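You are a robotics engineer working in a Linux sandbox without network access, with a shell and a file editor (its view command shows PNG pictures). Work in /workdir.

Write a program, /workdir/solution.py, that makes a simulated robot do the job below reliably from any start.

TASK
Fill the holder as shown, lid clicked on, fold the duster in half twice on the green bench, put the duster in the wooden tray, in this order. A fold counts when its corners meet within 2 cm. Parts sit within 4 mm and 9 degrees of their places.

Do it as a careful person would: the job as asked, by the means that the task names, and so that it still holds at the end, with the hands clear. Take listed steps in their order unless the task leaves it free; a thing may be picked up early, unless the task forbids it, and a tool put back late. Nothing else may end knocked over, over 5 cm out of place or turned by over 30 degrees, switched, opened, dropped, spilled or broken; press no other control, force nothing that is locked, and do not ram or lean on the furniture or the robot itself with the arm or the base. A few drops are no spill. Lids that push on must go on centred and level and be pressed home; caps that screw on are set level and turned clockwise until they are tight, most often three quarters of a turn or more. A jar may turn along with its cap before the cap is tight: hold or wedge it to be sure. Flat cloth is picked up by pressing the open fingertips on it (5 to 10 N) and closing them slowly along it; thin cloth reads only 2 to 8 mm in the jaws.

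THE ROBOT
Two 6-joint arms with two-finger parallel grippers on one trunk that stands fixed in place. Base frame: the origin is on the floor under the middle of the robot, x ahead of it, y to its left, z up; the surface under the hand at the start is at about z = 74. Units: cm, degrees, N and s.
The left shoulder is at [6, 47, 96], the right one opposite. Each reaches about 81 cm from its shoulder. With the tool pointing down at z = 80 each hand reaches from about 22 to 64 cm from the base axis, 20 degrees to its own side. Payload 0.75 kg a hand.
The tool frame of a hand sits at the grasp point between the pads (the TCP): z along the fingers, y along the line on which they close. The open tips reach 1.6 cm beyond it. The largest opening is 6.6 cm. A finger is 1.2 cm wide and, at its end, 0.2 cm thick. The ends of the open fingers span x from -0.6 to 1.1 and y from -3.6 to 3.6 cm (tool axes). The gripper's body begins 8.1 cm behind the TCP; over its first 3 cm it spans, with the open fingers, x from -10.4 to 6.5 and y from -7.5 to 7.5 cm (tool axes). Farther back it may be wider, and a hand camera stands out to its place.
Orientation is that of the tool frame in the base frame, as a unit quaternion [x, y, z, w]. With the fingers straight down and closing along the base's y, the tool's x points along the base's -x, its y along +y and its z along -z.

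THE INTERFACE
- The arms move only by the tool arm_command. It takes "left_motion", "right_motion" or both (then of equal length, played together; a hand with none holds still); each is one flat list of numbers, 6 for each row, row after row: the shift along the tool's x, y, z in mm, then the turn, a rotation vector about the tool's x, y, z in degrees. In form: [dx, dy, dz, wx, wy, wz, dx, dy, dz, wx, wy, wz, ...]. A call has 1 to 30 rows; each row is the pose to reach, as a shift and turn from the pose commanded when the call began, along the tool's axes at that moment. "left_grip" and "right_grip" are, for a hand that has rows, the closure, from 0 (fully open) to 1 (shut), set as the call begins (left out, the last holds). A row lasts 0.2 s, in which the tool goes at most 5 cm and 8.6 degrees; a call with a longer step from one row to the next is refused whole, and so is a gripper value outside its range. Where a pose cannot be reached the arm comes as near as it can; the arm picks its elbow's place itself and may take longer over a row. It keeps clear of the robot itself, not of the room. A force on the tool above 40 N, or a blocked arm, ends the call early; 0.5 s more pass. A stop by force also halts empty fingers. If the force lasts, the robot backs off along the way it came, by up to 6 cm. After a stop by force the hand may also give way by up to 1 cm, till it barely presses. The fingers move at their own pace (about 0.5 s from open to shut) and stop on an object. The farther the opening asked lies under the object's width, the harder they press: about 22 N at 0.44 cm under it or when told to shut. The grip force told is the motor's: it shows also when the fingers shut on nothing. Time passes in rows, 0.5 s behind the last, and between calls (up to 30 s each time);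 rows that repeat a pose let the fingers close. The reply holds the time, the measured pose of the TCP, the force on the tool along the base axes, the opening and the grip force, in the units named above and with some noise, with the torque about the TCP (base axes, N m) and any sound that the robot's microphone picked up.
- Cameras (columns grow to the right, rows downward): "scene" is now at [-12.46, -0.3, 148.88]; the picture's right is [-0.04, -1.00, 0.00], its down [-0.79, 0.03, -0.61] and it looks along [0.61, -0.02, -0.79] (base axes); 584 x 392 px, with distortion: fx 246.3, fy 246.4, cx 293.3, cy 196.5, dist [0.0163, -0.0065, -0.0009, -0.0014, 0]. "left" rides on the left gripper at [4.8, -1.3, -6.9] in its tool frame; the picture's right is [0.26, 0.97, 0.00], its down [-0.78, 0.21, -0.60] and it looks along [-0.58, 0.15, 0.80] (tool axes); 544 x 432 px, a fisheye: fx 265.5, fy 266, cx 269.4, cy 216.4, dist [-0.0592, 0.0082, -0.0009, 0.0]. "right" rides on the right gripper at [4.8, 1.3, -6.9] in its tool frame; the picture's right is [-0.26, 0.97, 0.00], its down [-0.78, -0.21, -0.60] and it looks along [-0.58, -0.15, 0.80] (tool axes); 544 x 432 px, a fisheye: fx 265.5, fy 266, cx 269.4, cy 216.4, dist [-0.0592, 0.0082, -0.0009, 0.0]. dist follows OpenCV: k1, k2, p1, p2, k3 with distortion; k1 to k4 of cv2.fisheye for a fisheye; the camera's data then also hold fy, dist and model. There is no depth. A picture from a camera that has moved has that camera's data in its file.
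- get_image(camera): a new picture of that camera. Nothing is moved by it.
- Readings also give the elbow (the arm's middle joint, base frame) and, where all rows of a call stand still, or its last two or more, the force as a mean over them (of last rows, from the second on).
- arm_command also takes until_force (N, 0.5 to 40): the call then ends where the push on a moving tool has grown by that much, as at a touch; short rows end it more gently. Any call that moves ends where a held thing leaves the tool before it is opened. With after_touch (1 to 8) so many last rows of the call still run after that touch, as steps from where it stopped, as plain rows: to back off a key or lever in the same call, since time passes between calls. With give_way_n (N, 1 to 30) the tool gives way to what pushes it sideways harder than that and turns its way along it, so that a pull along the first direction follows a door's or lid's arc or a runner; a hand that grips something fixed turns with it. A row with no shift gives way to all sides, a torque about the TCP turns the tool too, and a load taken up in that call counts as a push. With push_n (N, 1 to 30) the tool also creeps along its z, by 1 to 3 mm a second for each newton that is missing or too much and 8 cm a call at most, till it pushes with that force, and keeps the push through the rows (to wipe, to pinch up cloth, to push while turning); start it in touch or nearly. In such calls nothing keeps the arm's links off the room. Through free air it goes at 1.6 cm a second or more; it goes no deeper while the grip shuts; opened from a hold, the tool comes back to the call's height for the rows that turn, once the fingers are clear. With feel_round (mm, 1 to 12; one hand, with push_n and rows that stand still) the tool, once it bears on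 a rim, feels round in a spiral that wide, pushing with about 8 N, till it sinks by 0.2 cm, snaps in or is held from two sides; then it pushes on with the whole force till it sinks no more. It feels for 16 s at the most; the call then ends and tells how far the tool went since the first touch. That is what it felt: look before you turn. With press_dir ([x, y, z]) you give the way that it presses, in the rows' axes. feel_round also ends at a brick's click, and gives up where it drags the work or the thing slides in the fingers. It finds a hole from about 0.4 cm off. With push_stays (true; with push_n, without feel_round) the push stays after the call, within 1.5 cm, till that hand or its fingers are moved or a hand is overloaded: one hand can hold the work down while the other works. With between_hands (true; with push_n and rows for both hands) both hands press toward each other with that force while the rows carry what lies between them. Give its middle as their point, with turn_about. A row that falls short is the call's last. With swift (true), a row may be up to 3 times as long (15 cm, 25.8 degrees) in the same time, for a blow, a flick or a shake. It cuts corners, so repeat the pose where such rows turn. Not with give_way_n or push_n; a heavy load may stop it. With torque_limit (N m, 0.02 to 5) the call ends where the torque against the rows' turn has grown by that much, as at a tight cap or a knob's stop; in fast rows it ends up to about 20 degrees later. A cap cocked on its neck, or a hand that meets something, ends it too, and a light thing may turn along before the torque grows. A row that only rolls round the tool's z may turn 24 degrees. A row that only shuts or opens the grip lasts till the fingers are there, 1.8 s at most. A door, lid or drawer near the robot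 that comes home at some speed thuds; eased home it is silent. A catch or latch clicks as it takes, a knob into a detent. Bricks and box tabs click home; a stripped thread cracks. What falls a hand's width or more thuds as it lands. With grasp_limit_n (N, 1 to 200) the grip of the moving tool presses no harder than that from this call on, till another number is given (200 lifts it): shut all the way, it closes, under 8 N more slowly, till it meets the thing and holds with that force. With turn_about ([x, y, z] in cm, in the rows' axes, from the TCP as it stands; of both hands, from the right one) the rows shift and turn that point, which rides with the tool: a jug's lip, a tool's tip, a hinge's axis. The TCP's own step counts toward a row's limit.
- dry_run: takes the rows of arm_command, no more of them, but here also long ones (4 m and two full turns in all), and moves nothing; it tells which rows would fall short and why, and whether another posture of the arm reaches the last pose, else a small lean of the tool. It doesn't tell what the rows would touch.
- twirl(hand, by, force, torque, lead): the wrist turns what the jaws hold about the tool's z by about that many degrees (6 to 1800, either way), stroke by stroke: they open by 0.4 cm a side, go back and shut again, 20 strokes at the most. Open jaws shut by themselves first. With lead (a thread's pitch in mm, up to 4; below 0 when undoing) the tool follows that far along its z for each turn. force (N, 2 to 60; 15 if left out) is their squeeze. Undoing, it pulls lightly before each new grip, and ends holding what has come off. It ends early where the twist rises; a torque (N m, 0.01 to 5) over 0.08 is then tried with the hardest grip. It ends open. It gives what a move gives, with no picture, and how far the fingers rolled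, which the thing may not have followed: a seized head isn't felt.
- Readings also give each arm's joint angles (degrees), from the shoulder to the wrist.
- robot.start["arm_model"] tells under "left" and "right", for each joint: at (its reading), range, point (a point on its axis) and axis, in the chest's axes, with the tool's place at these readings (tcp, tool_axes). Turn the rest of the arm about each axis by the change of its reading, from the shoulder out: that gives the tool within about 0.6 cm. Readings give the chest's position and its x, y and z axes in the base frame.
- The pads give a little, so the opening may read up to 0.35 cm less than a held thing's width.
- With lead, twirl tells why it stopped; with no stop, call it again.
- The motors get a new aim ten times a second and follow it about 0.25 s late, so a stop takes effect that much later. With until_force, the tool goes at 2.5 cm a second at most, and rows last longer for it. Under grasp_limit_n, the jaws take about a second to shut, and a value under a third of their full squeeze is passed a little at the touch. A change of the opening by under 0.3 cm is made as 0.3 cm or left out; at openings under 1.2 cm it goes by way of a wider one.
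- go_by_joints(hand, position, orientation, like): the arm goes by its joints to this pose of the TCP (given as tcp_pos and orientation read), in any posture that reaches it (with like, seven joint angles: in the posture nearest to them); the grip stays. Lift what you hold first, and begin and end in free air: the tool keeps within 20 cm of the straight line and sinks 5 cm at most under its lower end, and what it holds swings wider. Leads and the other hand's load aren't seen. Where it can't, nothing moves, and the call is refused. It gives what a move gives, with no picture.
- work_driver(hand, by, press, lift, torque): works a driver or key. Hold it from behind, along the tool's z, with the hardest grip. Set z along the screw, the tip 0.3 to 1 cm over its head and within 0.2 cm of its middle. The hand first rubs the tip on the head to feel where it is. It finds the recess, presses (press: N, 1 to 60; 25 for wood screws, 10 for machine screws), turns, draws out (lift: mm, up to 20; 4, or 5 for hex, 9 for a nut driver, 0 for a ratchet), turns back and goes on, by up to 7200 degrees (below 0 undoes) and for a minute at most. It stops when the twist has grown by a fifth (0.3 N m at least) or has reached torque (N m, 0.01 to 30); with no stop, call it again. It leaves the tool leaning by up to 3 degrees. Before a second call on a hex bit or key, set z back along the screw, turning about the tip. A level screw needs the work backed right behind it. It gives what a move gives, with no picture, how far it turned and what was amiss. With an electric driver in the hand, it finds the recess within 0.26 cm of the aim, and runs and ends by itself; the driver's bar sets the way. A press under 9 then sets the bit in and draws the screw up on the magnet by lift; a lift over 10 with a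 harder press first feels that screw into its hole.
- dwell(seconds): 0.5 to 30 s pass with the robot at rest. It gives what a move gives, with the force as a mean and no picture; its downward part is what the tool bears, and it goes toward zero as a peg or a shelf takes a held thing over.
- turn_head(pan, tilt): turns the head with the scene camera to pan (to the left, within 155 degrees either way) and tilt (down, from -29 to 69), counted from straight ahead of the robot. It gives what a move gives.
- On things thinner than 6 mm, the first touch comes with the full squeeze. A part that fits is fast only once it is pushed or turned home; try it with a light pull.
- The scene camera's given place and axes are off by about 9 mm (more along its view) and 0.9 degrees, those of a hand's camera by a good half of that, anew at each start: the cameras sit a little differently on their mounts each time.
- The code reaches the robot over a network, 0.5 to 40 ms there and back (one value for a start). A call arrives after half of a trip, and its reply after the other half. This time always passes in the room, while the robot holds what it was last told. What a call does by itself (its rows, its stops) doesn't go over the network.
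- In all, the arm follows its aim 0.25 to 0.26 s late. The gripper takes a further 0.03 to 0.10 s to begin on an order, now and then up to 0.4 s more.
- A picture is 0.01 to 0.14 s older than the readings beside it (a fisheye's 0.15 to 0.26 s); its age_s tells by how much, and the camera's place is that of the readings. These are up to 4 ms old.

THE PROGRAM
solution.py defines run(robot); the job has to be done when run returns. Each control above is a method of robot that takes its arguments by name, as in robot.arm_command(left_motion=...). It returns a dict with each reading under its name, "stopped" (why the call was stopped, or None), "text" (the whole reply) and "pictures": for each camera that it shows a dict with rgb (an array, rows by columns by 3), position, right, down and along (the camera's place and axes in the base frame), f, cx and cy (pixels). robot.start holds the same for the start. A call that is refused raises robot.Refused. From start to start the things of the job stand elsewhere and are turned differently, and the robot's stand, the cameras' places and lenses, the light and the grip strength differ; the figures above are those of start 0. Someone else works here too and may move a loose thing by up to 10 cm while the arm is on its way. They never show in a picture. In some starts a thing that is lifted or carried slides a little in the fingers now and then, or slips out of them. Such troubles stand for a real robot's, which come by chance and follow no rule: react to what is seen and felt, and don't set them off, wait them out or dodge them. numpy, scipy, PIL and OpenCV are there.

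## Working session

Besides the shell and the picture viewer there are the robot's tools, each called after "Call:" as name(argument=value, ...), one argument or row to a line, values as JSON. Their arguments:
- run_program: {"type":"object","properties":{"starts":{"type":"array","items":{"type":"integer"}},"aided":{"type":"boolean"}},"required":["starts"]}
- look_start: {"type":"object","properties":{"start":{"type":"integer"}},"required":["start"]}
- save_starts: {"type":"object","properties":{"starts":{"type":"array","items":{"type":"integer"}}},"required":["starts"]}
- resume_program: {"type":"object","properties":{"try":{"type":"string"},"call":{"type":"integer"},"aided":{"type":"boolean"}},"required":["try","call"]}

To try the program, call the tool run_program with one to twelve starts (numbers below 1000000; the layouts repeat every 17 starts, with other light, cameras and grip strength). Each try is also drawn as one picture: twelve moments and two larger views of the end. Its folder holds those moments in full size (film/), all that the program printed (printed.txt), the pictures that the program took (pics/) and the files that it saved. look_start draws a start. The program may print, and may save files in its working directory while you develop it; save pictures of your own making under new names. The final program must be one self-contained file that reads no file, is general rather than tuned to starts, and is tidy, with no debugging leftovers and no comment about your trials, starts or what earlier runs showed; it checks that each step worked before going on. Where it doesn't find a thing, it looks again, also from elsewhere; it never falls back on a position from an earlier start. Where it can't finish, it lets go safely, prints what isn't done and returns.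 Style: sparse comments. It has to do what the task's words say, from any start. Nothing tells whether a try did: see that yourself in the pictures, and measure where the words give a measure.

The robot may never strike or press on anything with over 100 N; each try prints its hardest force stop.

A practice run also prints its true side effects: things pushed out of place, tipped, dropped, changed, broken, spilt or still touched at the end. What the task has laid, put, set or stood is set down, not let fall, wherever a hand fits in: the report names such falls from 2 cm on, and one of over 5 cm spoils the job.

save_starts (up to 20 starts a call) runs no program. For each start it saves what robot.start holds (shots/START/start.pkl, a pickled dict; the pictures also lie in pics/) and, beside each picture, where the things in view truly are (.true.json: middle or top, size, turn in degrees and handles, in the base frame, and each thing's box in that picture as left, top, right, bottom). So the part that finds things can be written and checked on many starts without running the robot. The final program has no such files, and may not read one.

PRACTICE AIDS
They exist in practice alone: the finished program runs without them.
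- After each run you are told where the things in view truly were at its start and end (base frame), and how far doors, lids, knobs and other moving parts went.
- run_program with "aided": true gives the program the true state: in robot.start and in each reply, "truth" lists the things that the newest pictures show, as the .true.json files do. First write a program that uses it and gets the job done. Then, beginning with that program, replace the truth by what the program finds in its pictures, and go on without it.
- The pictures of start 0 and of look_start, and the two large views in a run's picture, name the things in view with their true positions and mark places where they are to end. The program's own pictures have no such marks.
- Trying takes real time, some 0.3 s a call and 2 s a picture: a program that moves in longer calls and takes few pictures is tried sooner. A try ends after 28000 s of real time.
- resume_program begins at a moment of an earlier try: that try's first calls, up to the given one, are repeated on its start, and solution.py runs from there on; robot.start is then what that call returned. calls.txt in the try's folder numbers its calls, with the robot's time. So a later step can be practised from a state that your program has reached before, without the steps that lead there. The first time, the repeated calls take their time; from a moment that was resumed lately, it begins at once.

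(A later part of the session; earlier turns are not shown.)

```bash
cd /workdir; cat src/fill.py src/cloth.py src/main.py
```

```text
# ---------------------------------------------------------------- filling the holder

FLOOR = 1.0
LID_SEAT = 3.2
CONTACT = np.array([0.3, 0.0, TIP - 0.4])
# How high above its foot each part is gripped, and the opening that this reads.
GRIPS = {"tin": (3.1, 5.1), "lid": (0.8, 5.6), "bottle": (4.8, 3.5), "brush": (7.3, 2.15),
         "pale stick": (5.4, 1.5), "dark stick": (5.4, 1.5)}
LEANS = [0] + [sign * angle for angle in (12, 22, 30, 38, 45, 52, 60, 70, 90) for sign in (1, -1)]
OVERVIEW = [(-8, 0, 26, 0, -20), (-10, 12, 22, -20, -10), (-20, 0, 20, 0, 0), (-10, -12, 22, 20, -10)]


def opening(part, releasing=False):
    return min(OPEN, GRIPS[part.name][1] + (0.7 if releasing and part.symmetry else 1.8))


def grasp(part, pose, axes):
    """The tool pose that grips the part at pose, with the tool's axes given in the part's frame."""
    raised = max(0.0, 1.05 - part.radius) if is_lying(pose) else 0.0
    return (pose @ Pose(GRIPS[part.name][0] * UP - axes @ CONTACT, axes)).shifted(raised * UP)


def backed_off(part, tool, share=1.0):
    """The tool drawn back from its grip till it is clear of the part."""
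    return tool.shifted(-share * (part.height - GRIPS[part.name][0] + 2.5) * tool.R[:, 2])


def holding(part, pose, rise):
    """The tool pose that holds the part at rise above pose."""
    return pose.shifted(rise * UP) @ part.held.inverse()


class Filler:
    def __init__(self, cell):
        self.cell, self.rig, self.arm = cell, cell.rig, cell.rig.left
        self.tin, self.lid = cell.parts[:2]
        self.loose = list(cell.parts)
        self.views = []

    def seat(self, part, holder, entering=False):
        """The part's place; a stick enters tipped a little, which keeps the fingers off the brush."""
        if part is self.lid:
            return holder @ self.cell.holder.pose.inverse() @ self.tin.pose.shifted(LID_SEAT * UP)
        x, y, _ = Holder.sockets[part.name]
        return holder @ Pose([x, y, FLOOR], turn([3.0 if entering and part.symmetry else 0, 0, 0]))

    # ------------------------------------------------------------ planning

    def best_axes(self, part, pose, width, lean, liked):
        """The room left and the tool's axes in the part's frame, for the best grip at pose with this lean."""
        points, choices = hand_points(width), [(-9, -9, 0)]
        beneath = self.tin if part is self.lid and self.tin not in self.loose and pose.p[2] > BENCH + 3 else None
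        for yaw in range(0, 360, 90 if part.symmetry else 10):
            tool = grasp(part, pose, downward(yaw, lean))
            clear = backed_off(part, tool)
            if abs(tool.R[2, 1]) > (0.25 if part.symmetry else 0.09) or tool.R[2, 2] > -0.3:
                continue
            if all(self.arm.posture(step, easy=True) is not None for step in (tool, tool.shifted(4 * UP), clear.at_height(HEADROOM))):
                way = [tool, tool.shifted(3.5 * UP)] + line(tool, clear, 1.3) + line(clear, clear.at_height(HEADROOM), 2.0)
                room = min(self.cell.clearance(way, points, part, beneath), 4 * (tool(points)[:, 2].min() - BENCH) + 0.3)
                choices.append((min(room, 1.2) - abs(wrap(heading(tool.R[:, 1]) - 90 - liked)) / 300, room, yaw))
        _, room, yaw = max(choices)
        return room, downward(yaw, lean)

    def plan(self, part, start, goal):
        """The tool's axes for the grip and the part's spin at the goal, leaning no more than need be."""
        best, choice = 0.1, None
        for lean in LEANS:
            room, taking = self.best_axes(part, start, opening(part), lean, 40)
            if room > best:
                spare, leaving = self.best_axes(part, goal, opening(part, True), lean, heading(self.cell.holder.pose.R[:, 1]))
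                if min(room, spare + 0.4) > best:
                    best, choice = min(room, spare + 0.4), (taking, Pose(R=leaving @ taking.T))
                    print("  plan", lean, spare, room, heading(-(start.R @ taking)[:, 0]), heading(-leaving[:, 0]))
            if best > 0.55:
                break
        return choice

    def free_spots(self, part):
        """Places on the bare bench, well inside the arm's reach, the roomiest first."""
        spots = lattice((26, 60), self.cell.holder.pose.p[1] + np.array([-20, 25]), [BENCH], 2.0)
        spots = spots[np.abs(np.linalg.norm((spots - self.arm.shoulder)[:, :2], axis=1) - 43) < 9]
        around = spots[:, None] + 5 * ring(12)[0]
        green = np.max([sample(view.likeness("green"), view.project(around)) for view in self.views], 0).mean(1)
        room = np.min([body.depth_outside(body.pose.inverse()(spots + UP)) for body in self.cell.bodies(part)], 0)
        merit = np.minimum(room, 14) - 30 * (1 - green)
        for _ in range(3):
            if merit.max() > 3:
                spot = spots[merit.argmax()]
                merit[np.linalg.norm(spots - spot, axis=1) < 8] = 0
                yield spot

    def staging(self, part, seat):
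        """A pose on the bench that the part can be brought to, and seated from, and the plan to bring it there."""
        spots = list(self.free_spots(part))
        goals = [Pose(spot) for spot in spots]
        if is_lying(part.pose):
            goals += [lying(part, spot, heading(self.arm.shoulder - spot) + yaw) for yaw in (0, 45, -45, 90, -90) for spot in spots]
        for goal in goals:
            plan = self.plan(part, part.pose, goal)
            if plan and (any(self.plan(part, goal, Pose(spot)) for spot in spots) if is_lying(goal) else self.plan(part, goal, seat)):
                return goal, plan
        raise Setback(f"there is no room for the hand at the {part.name}")

    # ------------------------------------------------------------ seeing

    def find_parts(self, views):
        self.views = views
        for part in self.loose:
            part.pose = None
        for part in self.loose:
            self.cell.locate(part, views)

    def overview(self):
        return [self.cell.vantage(self.arm, self.cell.holder.pose.p + row[:3], *row[3:]) for row in OVERVIEW]

    def holder_in(self, view):
        """Where the holder is as this view has it."""
        cell, known = self.cell, self.cell.holder.pose
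        fit = Fit(cell.holder, [view], known, [0.3] * 6, (6, 4, 2.5, 2), cell.bodies(cell.holder, cell.leaflet),
                  known.inverse()(view.pose.p))
        return fit.pose if fit.support > 0.5 else known

    def measure(self, part):
        """Takes a picture, and from it how the part lies in the fingers if that has changed."""
        view = self.cell.look(self.arm)
        known, grip = view.tool @ part.held, part.held.inverse()(CONTACT)
        support = Fit(part, [view], known, [1e-3] * 6, (2,)).support
        if support < 0.75 * part.support:
            spread = [0.3] * 3 + [5] * 3
            fit = best_fit(Fit(part, [view], known, spread, reaches, pivot=grip) for reaches in ((8, 5, 3, 2, 2), (4, 3, 2, 2)))
            print("    refit", support, fit.support, fit.expected)
            if fit.support > max(support + 0.15, 0.5) or part.support > 1:
                part.held, part.support = view.tool.inverse() @ fit.pose, fit.support
        part.pose = view.tool @ part.held
        print("  measure %.2f" % support, "held", part.held.p, (part.pose.R[:2, 2] * 57.3), DEV(self, part))
        return view

    def sits(self, part, views):
        """Whether the views show the part in its place; if so, that is taken as its pose."""
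        cell = self.cell
        seat = self.seat(part, self.holder_in(views[0]) if len(views) == 1 else cell.holder.pose)
        spread = [0.3, 0.3, 0.5, 3, 3, 4 if part.symmetry else 0.01]
        others = cell.bodies(part, cell.leaflet)
        fit = best_fit(Fit(part, views, seat, spread, reaches, others) for reaches in ((8, 5, 3, 2, 2), (3, 2, 2)))
        miss = fit.pose.p - seat.p
        print("  seated", part.name, fit.support, miss, fit.pose.R[:2, 2] * 57.3, DEV(self, part))
        if fit.support < 0.45 or np.abs(miss).max() > 0.6 or fit.pose.R[2, 2] < 0.99:
            return False
        part.pose = self.seat(part, cell.holder.pose).shifted(np.clip(miss, -0.12, 0.12) * (1, 1, 0))
        return True

    # ------------------------------------------------------------ handling

    def check_hold(self, part, reply=None):
        part.last_seen = (self.arm.pose @ part.held).p
        if abs(self.arm.width - GRIPS[part.name][1]) > 0.35 or reply and reply["stopped"]:
            raise Setback(f"the {part.name} is not held as it should be")

    def let_go(self, part):
        arm = self.arm
        self.rig.grip(arm, max(opening(part, True), min(arm.width + 0.7, OPEN)))
        for goal in (backed_off(part, arm.pose), arm.pose.shifted(6 * UP + 2 * unit(arm.shoulder - arm.pose.p))):
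            if arm.posture(goal, arm.q) is not None:
                return self.rig.go(arm, goal, step=1.5)

    def pick(self, part, axes, wary):
        cell, arm, rig = self.cell, self.arm, self.rig
        rig.grip(arm, opening(part))
        cell.travel(arm, backed_off(part, grasp(part, part.pose, axes)).at_height(HEADROOM))
        for share in (0.85, 0.0, 0.0):
            view = cell.look(arm)
            others = [other for other in self.loose if other is not part and other.pose]
            part.pose = cell.refine(part, [view], part.pose)[1]
            if part.pose is None or wary and cell.missing(others, view):
                raise Setback("the parts no longer stand where they stood")
            goal = backed_off(part, grasp(part, part.pose, axes), share)
            if rig.go(arm, goal, within=0.15, step=1.5, until_force=12)["stopped"]:
                raise Setback(f"the hand met something on its way to the {part.name}")
        rig.grip(arm, 0, grasp_limit_n=20)
        part.held, part.support = arm.pose.inverse() @ part.pose, np.inf
        print("  width", arm.width, "held", part.held.p)
        self.check_hold(part)
        self.check_hold(part, rig.go(arm, arm.pose.shifted(1.5 * UP), step=1.0))
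        self.measure(part)

    def lower(self, part, pose):
        """Lowers the part toward pose till it touches, and tells how far above it that is."""
        # The lid is only laid on here; it is pressed home with the fingertips.
        rise = 0.2 if part is self.lid and pose.p[2] > BENCH + 3 else -0.4
        self.rig.go(self.arm, holding(part, pose, rise), step=0.15, until_force=6)
        self.check_hold(part)
        return (self.arm.pose @ part.held).p[2] - pose.p[2]

    def set_down(self, part, pose):
        self.check_hold(part, self.cell.travel(self.arm, holding(part, pose, 2.0), part, 0))
        self.measure(part)
        self.check_hold(part, self.rig.go(self.arm, holding(part, pose, 1.0), within=0.2))
        self.lower(part, pose)
        self.let_go(part)

    def insert(self, part, spin):
        cell, arm, rig = self.cell, self.arm, self.rig
        depth = self.tin.height - LID_SEAT if part is self.lid else Holder.height - FLOOR

        def see_seat():
            return self.seat(part, self.holder_in(self.measure(part)), True) @ spin

        self.check_hold(part, cell.travel(arm, holding(part, self.seat(part, cell.holder.pose, True) @ spin, depth + 2.0), part, 0))
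        for attempt in range(4):
            seat = see_seat()
            for tries in range(8):
                self.check_hold(part, rig.go(arm, holding(part, seat, depth + 0.45)))
                seat = see_seat()
                miss = part.pose.p - seat.p
                print("    off", miss)
                if np.hypot(*miss[:2]) < 0.1 + 0.015 * tries and miss[2] < depth + 0.75:
                    break
            if self.lower(part, seat) > 0.45:
                rig.push(arm, 6, 5, feel_round=4)
                print("  felt", (arm.pose @ part.held).p - seat.p, arm.force)
            if see_seat().p[2] + 0.45 > part.pose.p[2]:
                return self.let_go(part)
            rig.go(arm, arm.pose.shifted(1.2 * UP))
        raise Setback(f"the {part.name} does not go in")

    def press_lid(self):
        arm, rig = self.arm, self.rig
        R = arm.pose.R
        touch = Pose(self.lid.pose.p + self.lid.height * UP - R @ (CONTACT[0], 0, TIP), R)
        rig.grip(arm, 0)
        rig.go(arm, touch.shifted(1.2 * UP), within=0.2)
        early, rig.heard = rig.heard, ""
        rig.go(arm, touch.shifted(-0.6 * UP), step=0.15, until_force=6)
        for force in (14, 22, 30):
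            rig.push(arm, force, 10)
            print("  pushed", force, arm.force, arm.pose.p - touch.p, DEV(self, self.lid))
            if "snap" in rig.heard:
                break
        rig.go(arm, touch.shifted(3.0 * UP), step=1.0)
        if "snap" not in early + rig.heard:
            raise Setback("the lid has not clicked on")

    def install(self, part, wary):
        if part.pose is None:
            raise Setback(f"the {part.name} is not to be seen")
        seat = self.seat(part, self.cell.holder.pose, True)
        plan = None if is_lying(part.pose) else self.plan(part, part.pose, seat)
        if not plan:
            goal, (axes, spin) = self.staging(part, seat)
            print("  staging", goal.p, goal.R[:, 2])
            self.pick(part, axes, wary)
            self.set_down(part, goal @ spin)
            raise Setback(f"the {part.name} has to be taken anew")
        self.pick(part, plan[0], wary)
        self.rig.heard = ""
        self.insert(part, plan[1])
        if not self.sits(part, [self.cell.look(self.arm)]):
            raise Setback(f"the {part.name} is not in its place")
        if part is self.lid:
            self.press_lid()

    def fill(self, views):
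        cell, arm = self.cell, self.arm
        self.find_parts(views)
        setbacks = 0
        while self.loose:
            part = self.loose[0]
            print(part.name, "#", cell.robot.n)
            try:
                self.install(part, setbacks == 0)
                self.loose.remove(part)
                setbacks = 0
            except Setback as setback:
                print("  SETBACK", setback, "#", cell.robot.n, arm.width)
                setbacks += 1
                if setbacks > 7:
                    raise
                if arm.pose.p[2] < HEADROOM - 1:
                    self.let_go(part)
                self.rig.grip(arm, OPEN)
                part.pose = None
                self.find_parts(self.overview())
        views = self.overview()
        for part in cell.parts:
            self.sits(part, views)


# ---------------------------------------------------------------- the duster

FINGERTIP = np.array([0.3, 0.0, TIP])
HEEL = np.array([0.78, 0.0, TIP])
STIFFNESS = 700.0
YELLOWNESS = np.float32([-0.6, 1, 0])


class Outline:
    """The duster's border as one view shows it, taken as lying at the height z."""

    def __init__(self, view, others, z=BENCH + 0.15):
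        spacing = 0.125 if view.arm else 0.25
        xs, ys = np.arange(12, 90, spacing), np.arange(-76, 42, spacing)
        grid = np.dstack([*np.meshgrid(xs, ys), np.full((len(ys), len(xs)), z)])
        pixels = view.project(grid)
        seen = sample(view.free & (1 - covered(view, others)), pixels, cv2.INTER_NEAREST)
        yellow = seen * sample(view.tones @ YELLOWNESS, pixels)
        sure = (yellow > 0.27) & (sample(view.likeness("yellow"), pixels) > 0.5)
        mask = (yellow > 0.15) | (yellow > 0.07) & (sample(view.likeness("sheen"), pixels) > 0.5)
        mask = cv2.morphologyEx(mask.astype(np.uint8), cv2.MORPH_OPEN, np.ones((3, 3), np.uint8))
        count, labels = cv2.connectedComponents(mask)
        votes = np.bincount(labels[sure & (mask > 0)], minlength=count)
        if votes.max() * spacing ** 2 < 15:
            raise Setback("the duster is not to be seen")
        mask = (votes > (0.05 if view.arm else 0.99) * votes.max())[labels].astype(np.uint8)
        contours = cv2.findContours(mask, cv2.RETR_EXTERNAL, cv2.CHAIN_APPROX_NONE)[0]
        columns, rows = np.vstack(contours)[:, 0].T
        self.points = grid[rows, columns] * (1, 1, 0) + BENCH * UP
        self.clear = cv2.erode(seen, np.ones((7, 7), np.uint8))[rows, columns] > 0
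        self.area = sum(cv2.contourArea(contour) for contour in contours) * spacing ** 2
        centre, _, angle = cv2.minAreaRect(self.points[:, :2].astype(np.float32))
        local = standing(*centre, wrap(angle, 90)).inverse()(self.points)
        # Near left, near right, far right, far left.
        self.corners = self.points[[np.argmax(local @ (x, y, 0)) for x, y in ((-1, 1), (-1, -1), (1, -1), (1, 1))]]

    def box(self):
        """The corners, squared up along the far edge; that is a fold line, and straight."""
        a, b = self.corners[2:]
        frame = standing(*(a + b)[:2] / 2, heading(b - a) - 90)
        xs, ys, _ = frame.inverse()(self.points).T
        near = (np.abs(xs) < 2) & (np.abs(ys) < 0.35 * np.linalg.norm(b - a))
        frame = frame @ Pose(R=turn([0, 0, -np.degrees(np.polyfit(ys[near], xs[near], 1)[0])]))
        xs, ys, _ = frame.inverse()(self.corners).T
        return frame(np.c_[(xs + xs[[1, 0, 3, 2]]) / 2, (ys + ys[::-1]) / 2, np.zeros(4)])

    def lies_within(self, other):
        """Whether all that shows of the duster lies inside the other outline."""
        hull = cv2.convexHull(other.points[:, :2].astype(np.float32))
        return np.mean([cv2.pointPolygonTest(hull, (x, y), True) < -1.0 for x, y, _ in self.points[::3]]) < 0.03

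    def crossing(self, origin, way, width=1.5):
        """Where a ray from a point inside leaves the border for good; None where that is hidden."""
        rays = self.points - origin
        along = rays @ way
        near = (np.abs(np.cross(rays, way)[:, 2]) < width) & (along > 0)
        if near.any():
            near &= self.clear & (along > along[near].max() - 1.5)
        return origin + way * np.median(along[near]) if near.sum() > 3 else None


def layer_edges(view, frame, places):
    """How far along the frame's x the lower and the upper layer begin, at these places along its y."""
    step = 0.05
    xs, ys = np.arange(-1.5, 3.5, step), np.arange(-4, 4.01, 0.1)
    pixels = view.project(frame(np.dstack([*np.meshgrid(xs, ys), np.full((len(ys), len(xs)), 0.1)])))
    yellow = sample(view.tones @ YELLOWNESS, pixels)
    lower = xs[np.argmax(yellow > 0.5 * np.median(yellow[:, -20:]), 1)]
    lower = np.polyval(np.polyfit(ys, lower, 4), ys)
    # The upper layer's edge shows as a thin dark line.
    light = np.log(sample(view.lens["rgb"][..., :2].astype(np.float32).sum(2), pixels) + 20)
    dark = np.minimum(np.roll(light, 4, 1), np.roll(light, -4, 1)) - light
    dark[(xs < lower[:, None] + 0.3) | (xs > xs[-5])] = 0
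    lines = [x + slope * ys for x in xs[20:-15] for slope in np.arange(-0.14, 0.15, 0.02)]
    scores = [dark[np.arange(len(ys)), np.clip(np.searchsorted(xs, line), 0, len(xs) - 1)].mean() for line in lines]
    upper = lines[np.argmax(scores)] if max(scores) > 0.022 else lower
    return np.interp(places, ys, lower), np.interp(places, ys, upper)


def bench_edge(view):
    """How far ahead the bench begins."""
    xs, ys = np.arange(12, 45, 0.25), np.arange(-20, 16)
    green = sample(view.likeness("green yellow"), view.project(np.dstack([*np.meshgrid(xs, ys), np.full((len(ys), len(xs)), BENCH)])))
    return xs[np.argmax(np.cumsum((0.5 - green).mean(0)))]


def fingertips(spot, R):
    return Pose(spot - R @ FINGERTIP, R)


# ---------------------------------------------------------------- the job

# Where a hand looks from: x, y and z from the landmark, yaw and lean.
RIGHT_AT_TRAY = [(-4, 0, 26, 0, -10), (-4, 10, 22, -40, 0), (-4, -10, 22, 40, 0), (0, 4, 20, -90, 0), (-16, 0, 16, 0, 15), (-4, 18, 16, -80, 20)]
RIGHT_AT_HOLDER = [(-8, -24, 16, 80, 25), (-16, -20, 18, 50, 25)]
LEFT_AT_HOLDER = OVERVIEW + [(-2, -4, 17, 80, 0), (-4, 4, 17, -60, 0)]
LEFT_AT_TRAY = [(-8, 30, 18, -80, 25)]


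def prepare(cell):
    rig = cell.rig
    cell.take_stock()
    cell.calibrate(rig.right, (cell.tray, RIGHT_AT_TRAY), (cell.holder, RIGHT_AT_HOLDER))
    cell.park(rig.right)
    return cell.calibrate(rig.left, (cell.holder, LEFT_AT_HOLDER), (cell.tray, LEFT_AT_TRAY))[:len(LEFT_AT_HOLDER)]
```

```bash
cd /workdir; cat src/dev.py src/t_all.py src/t_fast.py; cat t55.py t57.py
```

```text
# ---- development only
import pickle, time
STATE = ''
np.set_printoptions(precision=2, suppress=True, linewidth=200)


class Spy:
    def __init__(self, robot):
        self._r = robot; self.start = robot.start; self.Refused = robot.Refused
        self.state = None; self.log = []; self.truth = {}; self.n = 0; self.note(robot.start)

    def note(self, r):
        for t in r.get("truth") or []:
            self.truth[t["name"] + ("_top" if "top" in t else "")] = t

    def __getattr__(self, name):
        def f(**kw):
            r = getattr(self._r, name)(**kw); self.n += 1
            self.note(r)
            self.log.append((name, kw, {k: v for k, v in r.items() if k != "text"}))
            extra = {k: v for k, v in r.items() if v is not None and not k.startswith(("stops so far", "stopped in", "left_", "right_", "chest", "head", "left j", "right j")) and k not in ("t", "text", "truth", "pictures", "taken")}
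            if extra: print("   #%d" % self.n, str(extra).replace("the force on the tool changed by as much as was asked", "touch").split("; the commanded")[0].replace("{'stopped': ", ""), extra.get("heard", ""))
            return r
        return f

    def save(self):
        pickle.dump(dict(start=self.start, log=self.log, state=self.state), open("log.pkl", "wb"))


import builtins
def print(*a, **k):
    with open("debug.txt", "a") as f: builtins.print(*[round(float(x), 2) if isinstance(x, (float, np.floating)) else x for x in a], file=f)
    if a and str(a[0]).startswith(("TROUBLE", "Not done", "Done")): builtins.print(*a)


NAMES = {'tin': 'polish tin', 'lid': 'red lid', 'bottle': 'lemon oil bottle', 'brush': 'round wax brush', 'pale stick': 'pale filler stick', 'dark stick': 'dark filler stick'}


def DEV(f, part):
    T = f.cell.robot.truth
    if NAMES[part.name] not in T or "green bench_top" not in T: return "#%d" % f.cell.robot.n
    t = T[NAMES[part.name]]; b = T["green bench_top"]["top"]
    x, y, _ = Holder.sockets.get(part.name, Holder.sockets["tin"])
    return "#%d true %s tilt %s" % (f.cell.robot.n, np.array(t["centre"]) - [b[0] - 10 + x, b[1] + 34 + y, 74 + part.height / 2], t.get("tilt"))


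def dump_state(cell, name="state.pkl"):
    P = lambda p: None if p is None else (p.p, p.R)
    r = cell.rig.call("dwell", seconds=0.5)
    pickle.dump(dict(start=cell.robot.state["start"] if cell.robot.state else cell.robot.start, t=r["t"], key=r["left_tcp_pos"] + r["right_tcp_pos"], n=cell.robot.n, x=cell.survey.x,
                     arms=[(a.offsets, P(a.eye), a.lag) for a in cell.rig.arms],
                     bodies=[P(b.pose) for b in (cell.holder, cell.tray, cell.leaflet, *cell.parts)]), open(name, "wb"))
    print("state", name, cell.robot.n)


def load_state(spy, S=None):
    import glob
    now = spy.start
    if S is None and STATE: S = pickle.load(open("/workdir/states/%s.pkl" % STATE, "rb"))
    if S is None:
        all = [pickle.load(open(f, "rb")) for f in glob.glob("/workdir/states/*.pkl")]
        S = min(all, key=lambda S: abs(S["t"] - now["t"]) + np.abs(np.array(S["key"]) - (now["left_tcp_pos"] + now["right_tcp_pos"])).sum())
    spy.start = S["start"]; spy.state = S
    cell = Cell(spy)
    cell.survey = Survey(cell.rig.arms); cell.survey.x = S["x"]
    for a, (o, e, lag) in zip(cell.rig.arms, S["arms"]):
        a.offsets, a.eye, a.lag = o, Pose(*e), lag
        a.read(now)
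    for b, p in zip((cell.holder, cell.tray, cell.leaflet, *cell.parts), S["bodies"]):
        b.pose = p and Pose(*p)
    spy.start = now
    return cell


def SNAP(f, tag, cams):
    spy = f.cell.robot
    if "duster" not in spy.truth: return print(spy.n, tag, 'w', f.left.width, f.right.width)
    if not tag.startswith("outline"):
        for c in cams or ("scene",): spy.get_image(camera=c)
    d = spy.truth["duster"]; C = np.array(d["own_corners"]); D = np.linalg.norm(C[:, None] - C, axis=2); Q = C - C[3]
    S = lambda v: ' '.join('%.1f' % a for a in v).replace('-0.0', '0').replace('0.0', '0')
    w = ('w', f.left.width, f.right.width) if tag[:3] in 'pin han gri' else ()
    if D.max() > 20:
        return print(spy.n, tag, 'c3', S(C[3][:2]), 'c0', S(Q[0, :2]), 'c1-2', S((C[1] - C[2])[:2]), 'c2', S(Q[2, :2]), *w)
    if tag != 'hanging': Q = Q @ turn([0, 0, 0 if C[3, 1] > -8 else heading(C.mean(0) - d['centre']) - 135])
    print(spy.n, tag, 'c3', S(C[3][:2]), 'x', S(Q[:3, 0]), 'y', S(Q[:3, 1]), *(('z', S(Q[:3, 2])) if np.abs(Q[:, 2]).max() > 0.45 else ()), 'ALL %.1f' % D.max(), *w)


def DESC(hands):
    return [(round(heading(-t.R[:, 0])), round(np.degrees(np.arcsin(-t.R[2, 0])))) for t in hands.values()]


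def run(robot):
    spy = Spy(robot); t0 = time.time()
    try:
        cell = Cell(spy)
        views = prepare(cell)
        try: Filler(cell).fill(views)
        except Trouble as e: print("TROUBLE", e)
        cell.park(cell.rig.left)
        dump_state(cell, 'filled.pkl'); print('time', time.time() - t0)
        f = Folder(cell)
        f.fold_twice()
        dump_state(cell, 'f2.pkl')
        f.stow()
    except Trouble as e:
        print("TROUBLE", e)
    finally:
        print('time', time.time() - t0)
        spy.save()


def run(robot):
    import glob
    spy = Spy(robot); t0 = time.time()
    try:
        key = lambda s: np.r_[s["left_tcp_pos"], s["right_tcp_pos"], s["pictures"]["scene"]["position"], s["pictures"]["scene"]["f"]]
        all = {int(f.split('/')[-1][:-4]): pickle.load(open(f, "rb")) for f in glob.glob("/workdir/cal/*.pkl")}
        n = min(all, key=lambda n: np.abs(key(all[n]["start"]) - key(robot.start)).sum())
        S = all[n]; S["bodies"][3:] = [None] * 6
        cell = load_state(spy, S)
        for arm in cell.rig.arms: arm.lag = np.zeros(6)
        for starts, v in VARIANTS:
            if n in starts: V.update(v); print("V", v)
        cell.park(*cell.rig.arms)
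        f = Folder(cell)
        f.fold_twice()
        if V.get('stow', 1): f.stow()
    except Trouble as e:
        print("TROUBLE", e)
    finally:
        print('time', time.time() - t0)
        spy.save()
import cv2, numpy as np, pickle, sys, re
# rows: look, pinched, lifted (left camera) for fold 2
o=[]
for r in sys.argv[1:]:
    a,b=r.split('_'); d='runs/%s_start%s'%(a,b)
    T=open(d+'/debug.txt').read().split('\n')
    n=[int(l.split()[0]) for l in T if ' pinched ' in l][1]
    res=[l for l in T if 'outline' in l and 'ALL' in l]
    L=pickle.load(open(d+'/log.pkl','rb'))['log']
    ks=[k for k in range(len(L)) if 'left' in L[k][2].get('pictures',{})]
    i=max(j for j,k in enumerate(ks) if k<n)
    for k in ks[i-1:i+2]:
        im=np.ascontiguousarray(L[k][2]['pictures']['left']['rgb'][90:330,30:510,::-1])
        im=np.clip(255*(im/255.)**0.6,0,255).astype(np.uint8)
        cv2.putText(im,r+' '+(re.sub('.* x ','',res[0]) if res else ''),(3,14),0,.42,(255,0,0),1); o.append(im)
cv2.imwrite('pics/a.png',np.vstack([np.hstack(o[i:i+3]) for i in range(0,len(o),3)]))
import sys,glob,re,numpy as np,pickle
for a in sys.argv[1:]:
  for d in sorted(glob.glob('runs/%s_*'%a)):
    T=open(d+'/debug.txt').read().split('\n')
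    ib=[i for i,l in enumerate(T) if 'band' in l]
    if not ib: continue
    i=ib[0]
    num=lambda l:[float(x) for x in re.findall(r'-?\d+\.?\d*',l)]
    rl,rr=num(T[i-2]),num(T[i-1]); band=num(T[i])
    bears=[num(l) for l in T[i+1:i+6] if 'bear' in l]
    o=[l for l in T[:i] if 'outline' in l][-1]; o=num(o.split('c3')[1].replace('c0','').replace('c1-2','').replace('c2',''))
    p=[l for l in T[i:] if 'pinched' in l]
    if len(bears)<2 or not p: continue
    p=num(p[0].split('c3')[1].replace('c0','').replace('c1-2','').replace('c2',''))
    res=[l for l in T if 'outline' in l and 'ALL' in l]
    mid=o[1]+o[7]/2
    print(d[5:].replace('_start','_').ljust(7),'ls %+.2f'%(rl[1]+bears[0][2]-mid),'ptp %.1f'%rl[3],'dx %+.2f'%bears[0][1],'tilt %+.2f F %4.1f'%(bears[0][4],bears[0][7]),'| c3 %+.1f c2 %+.1f c0 %+.1f c1 %+.1f'%(p[1]-o[1],p[1]+p[7]-o[1]-o[7],p[3]-o[3],p[5]-o[5]),'w %.2f %.2f'%(p[8],p[9]),re.sub('.* x ','',res[0]) if res else '')
```

```bash
cd /workdir/src; grep -n "push_n\|force\|bear(" e*.py t_cloth1.py t_c.py t_b1.py t_b2.py x*.py g.py v*.py | cut -c1-190 | head -70; cat ../ma.sh; cat x7.py y1.py; ls ../states
```

```text
e11.py:15:    rig.go(R, tool.shifted(3 * UP)); f.bear(R, tool, 6); SNAP(f, 'borne', ('left', 'right'))
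e11.py:23:        print(w, R.width, (R.pose(FINGERTIP) - spot) @ out, R.force)
e13.py:15:    rig.go(R, tool.shifted(4 * UP)); rig.go(R, tool, within=0.1, step=1); print(R.pose.p - tool.p, R.force); SNAP(f, 'down', ('left', 'right'))
e14.py:15:    rig.go(R, at(WIDE).shifted(4 * UP)); rig.go(R, at(WIDE), within=0.1, step=1); print(R.pose.p - at(WIDE).p, R.force); GAPS(f, 'down', ('left', 'right'))
e14.py:18:        print(w, R.width, 'inner', (R.pose(FINGERTIP) - inner) @ out - R.width / 2, (R.pose(FINGERTIP) - inner)[2], R.force)
e14_.py:15:    rig.go(R, at(WIDE).shifted(4 * UP)); rig.go(R, at(WIDE), within=0.1, step=1); print(R.pose.p - at(WIDE).p, R.force); GAPS(f, 'down', ('left', 'right'))
e14_.py:18:        print(w, R.width, 'inner', (R.pose(FINGERTIP) - inner) @ out - R.width / 2, (R.pose(FINGERTIP) - inner)[2], R.force)
e16.py:11:    rig.go(R, tool, step=1, within=0.15); print(R.pose.p - tool.p, R.force); GAPS(f, 'down', ('right',))
e16_.py:11:    rig.go(R, tool, step=1, within=0.15); print(R.pose.p - tool.p, R.force); GAPS(f, 'down', ('right',))
e18.py:21:    for arm in f.arms: f.bear(arm, tools[arm])
e19.py:22:    for arm in f.arms: f.bear(arm, tools[arm])
e2.py:7:        for opening, force, roll, lim in trials:
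e2.py:15:            rig.go(arm, g.shifted(-0.8 * UP), step=0.2, until_force=5)
e2.py:17:            rig.push(arm, force, 5); t2 = tilt(arm); f2 = arm.force
e2.py:18:            rig.push(arm, force, 10, **{arm.side + '_grip': 1.0}, grasp_limit_n=lim)
e2.py:20:            print(lab.spy.n, arm.side, (opening, force, roll, lim), 'tilts', t0, t1, t2, tilt(arm), 'f', f2, 'W', arm.width, 'dx', (C1 - C0)[:, 0], lab.spy.truth['duster']['top_z'])
e2.py:21:            if arm.width > 0.05: rig.push(arm, force, 5, **{arm.side + '_grip': 1 - opening / 6.6})
e21.py:6:    rig.go(arm, tool.shifted(2.5 * UP)); f.bear(arm, tool, 7); G(f, 'borne', (arm.side,))
e21.py:14:        print(w, arm.width, 'inner tip', (arm.pose(FINGERTIP) - rim) @ inward + arm.width / 2, 'z', arm.pose(FINGERTIP)[2] - 74, arm.force)
e25.py:17:    f.bear(arm, tool)
e3.py:15:            rig.go(arm, g.shifted(-0.8 * UP), step=0.2, until_force=5)
e3.py:17:            rig.push(arm, 6, 4); t2 = tilt(arm); f2 = arm.force
e4.py:7:        F = np.array(r[arm.side + '_wrist_force']); M = np.array(r[arm.side + '_wrist_torque'])
e4.py:13:        rig.go(arm, g.shifted(-0.8 * UP), step=0.2, until_force=5)
e4.py:22:            print(k, 'err', arm.lag, 'tau', torques(arm, r), 'F', arm.force, 'p', arm.pose.p - g.p, 'tilt', tilt(arm))
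e6.py:10:def trial(lab, L, R, rig, offs, opening, force=7, limit=30):
e6.py:23:        lab.bear(arm, spot, Rm, force); info[arm] = (np.array(c), out, u)
t_cloth1.py:14:            q0 = R.q; rig.go(R, g); print('err', R.pose.p - g.p, 'dq', R.q - q0, 'qerr', R.q - R.posture(g, R.q), R.force)
t_cloth1.py:19:            r = rig.call('arm_command', **{arm.side + '_motion': [0.] * 36}, push_n=7)
t_cloth1.py:20:            print(arm.pose.p, arm.force); snap('pressed', (arm.side,))
t_cloth1.py:21:            r = rig.call('arm_command', **{arm.side + '_motion': [0.] * 60, arm.side + '_grip': 1.0}, push_n=7, grasp_limit_n=30)
t_cloth1.py:22:            print(arm.pose.p, arm.force, arm.width); snap('pinched', (arm.side,))
t_c.py:24:    def bear(self, arm, spot, R, force):
t_c.py:33:            load = lever * force / STIFFNESS + DEAD_BAND * np.clip(lever / 8, -1, 1)
t_c.py:37:            print('   bear', arm.pose.p - g.p, 'tilt', tilt, 'F', arm.force, 'trim', trim[3:5])
t_c.py:38:            if arm.force[2] > 0.6 * force and arm.force[2] < 1.6 * force and abs(tilt) < 0.2: break
t_c.py:40:            if arm.force[2] < 0.6 * force: extra += 0.2
t_c.py:41:            if arm.force[2] > 1.6 * force: extra -= 0.2
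t_c.py:46:    def pinch(self, grips, opening=4.5, force=7, tag='', limit=30):
t_c.py:52:            self.bear(arm, spot, R, force)
t_c.py:56:        for arm in arms: print(' shut', arm.pose(FINGERTIP), arm.force, arm.width, 'tilt', np.degrees(np.arcsin(arm.pose.R[2, 1])))
t_b1.py:23:        for arm in f.arms: f.bear(arm, tools[arm])
t_b2.py:22:        for arm in f.arms: f.bear(arm, tools[arm])
x2.py:14:    SNAP(f, 'down %s %s' % (arm.force, arm.pose.p - at(0, high).p), ('right',))
x2.py:17:        SNAP(f, 's %s %s' % (arm.force[2].round(1), (arm.pose.p - at(s, high).p).round(2)), ())
x4.py:18:    SNAP(f, 'down %s' % R.force, ('right',))
x7.py:5:def tug(f, at=(3.3, -3.3), yaw=-45, wide=4.0, force=7.0, lift=0.8, move=None, arm='left', lean=0):
x7.py:13:    f.bear(arm, tool, force)
x_.py:5:def tug(f, at=(3.3, -3.3), yaw=-45, wide=4.0, force=7.0, lift=0.8, move=None, arm='left', lean=0):
x_.py:13:    f.bear(arm, tool, force)
g.py:48:        rig.go(far, tools[far] @ Pose(-2.5 * UP)); f.bear(far, tools[far], 5)
g.py:51:        print('stroked', far.pose.p - before, far.force); G(f, 'stroked', (near.side,))
g.py:55:    for arm in f.arms: f.bear(arm, tools[arm])
g.py:139:    for arm in f.arms: f.bear(arm, tools[arm])
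cd /workdir; (cat src/$1.py; echo "ARGS = $3") > src/x_.py; sh mx.sh x_ $2

def truth(f):
    d = f.cell.robot.truth['duster']; return np.array(d['own_corners']), np.array(d['centre'])

def tug(f, at=(3.3, -3.3), yaw=-45, wide=4.0, force=7.0, lift=0.8, move=None, arm='left', lean=0):
    cell, rig = f.cell, f.rig; arm = getattr(f, arm)
    C, mid = truth(f)
    miss = (C[[0, 2, 3]].max(0) / 2 + C[[0, 2, 3]].min(0) / 2 - C[1]) * (1, 1, 0) if move is None else np.r_[move, 0]
    spot = C[1] * (1, 1, 0) + np.r_[at, BENCH + 0.3]
    tool = fingertips(spot, downward(yaw, lean))
    rig.grip(arm, wide)
    cell.travel(arm, tool @ LOOKOUT, floor=82); SNAP(f, 'look %s' % miss, (arm.side,))
    f.bear(arm, tool, force)
    rig.grip(arm, 0, grasp_limit_n=30); SNAP(f, 'pinched %s' % arm.width, (arm.side,))
    rig.go(arm, tool.shifted(lift * UP), step=0.5)
    rig.go(arm, tool.shifted(lift * UP + miss), tool.shifted(miss - 0.2 * UP), step=0.5, pressing=True); SNAP(f, 'moved', (arm.side,))
    rig.grip(arm, wide + 0.5)
    rig.go(arm, arm.pose.shifted(3 * UP), tool @ LOOKOUT); SNAP(f, 'off', (arm.side,))

def exp(f):
    f.survey()
    for a in ARGS: tug(f, **a)

_fold = Folder.fold
def fold(self, edges, landing, hands, layered):
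    if not layered: return _fold(self, edges, landing, hands, layered)
    crease, hands = self.pinch(edges, hands, layered)
    up, down = self.stations(crease, landing)
    self.carry(hands, up[1:])
    for i, (tl, tr) in enumerate(V['cycles']):
        SNAP(self, "hanging", ())
        tilts = np.outer([0.3, 0.7, 1, 1, 1], (tl, tr))
        if i == 0:
            for k in range(5):
                self.carry(hands, down[k:k + 1], tilts[k:k + 1]); SNAP(self, "hanging %d" % k, ("scene",) if k < 4 else ("left", "right"))
        else:
            self.carry(hands, down, tilts)
        SNAP(self, "laid %d %d" % (tl, tr), ())
        if i < len(V['cycles']) - 1:
            self.carry(hands, down[-2::-1] + up[-1:], np.r_[tilts[-2::-1], [[0, 0]]])
    self.rig.grip(self.arms, 3.3)
    self.carry(hands, [down[-1] @ Pose((1, 0, 4))])
Folder.fold = fold
c0.pkl
c12.pkl
c13.pkl
c14.pkl
c2.pkl
c3.pkl
c34.pkl
c35.pkl
c36.pkl
c37.pkl
c38.pkl
c4.pkl
c41.pkl
c42.pkl
c44.pkl
c47.pkl
c7.pkl
c8.pkl
c9.pkl
f14.pkl
f2.pkl
f3.pkl
f4.pkl
f8.pkl
f9.pkl
p14.pkl
p2.pkl
p3.pkl
p4.pkl
p8.pkl
p9.pkl
```

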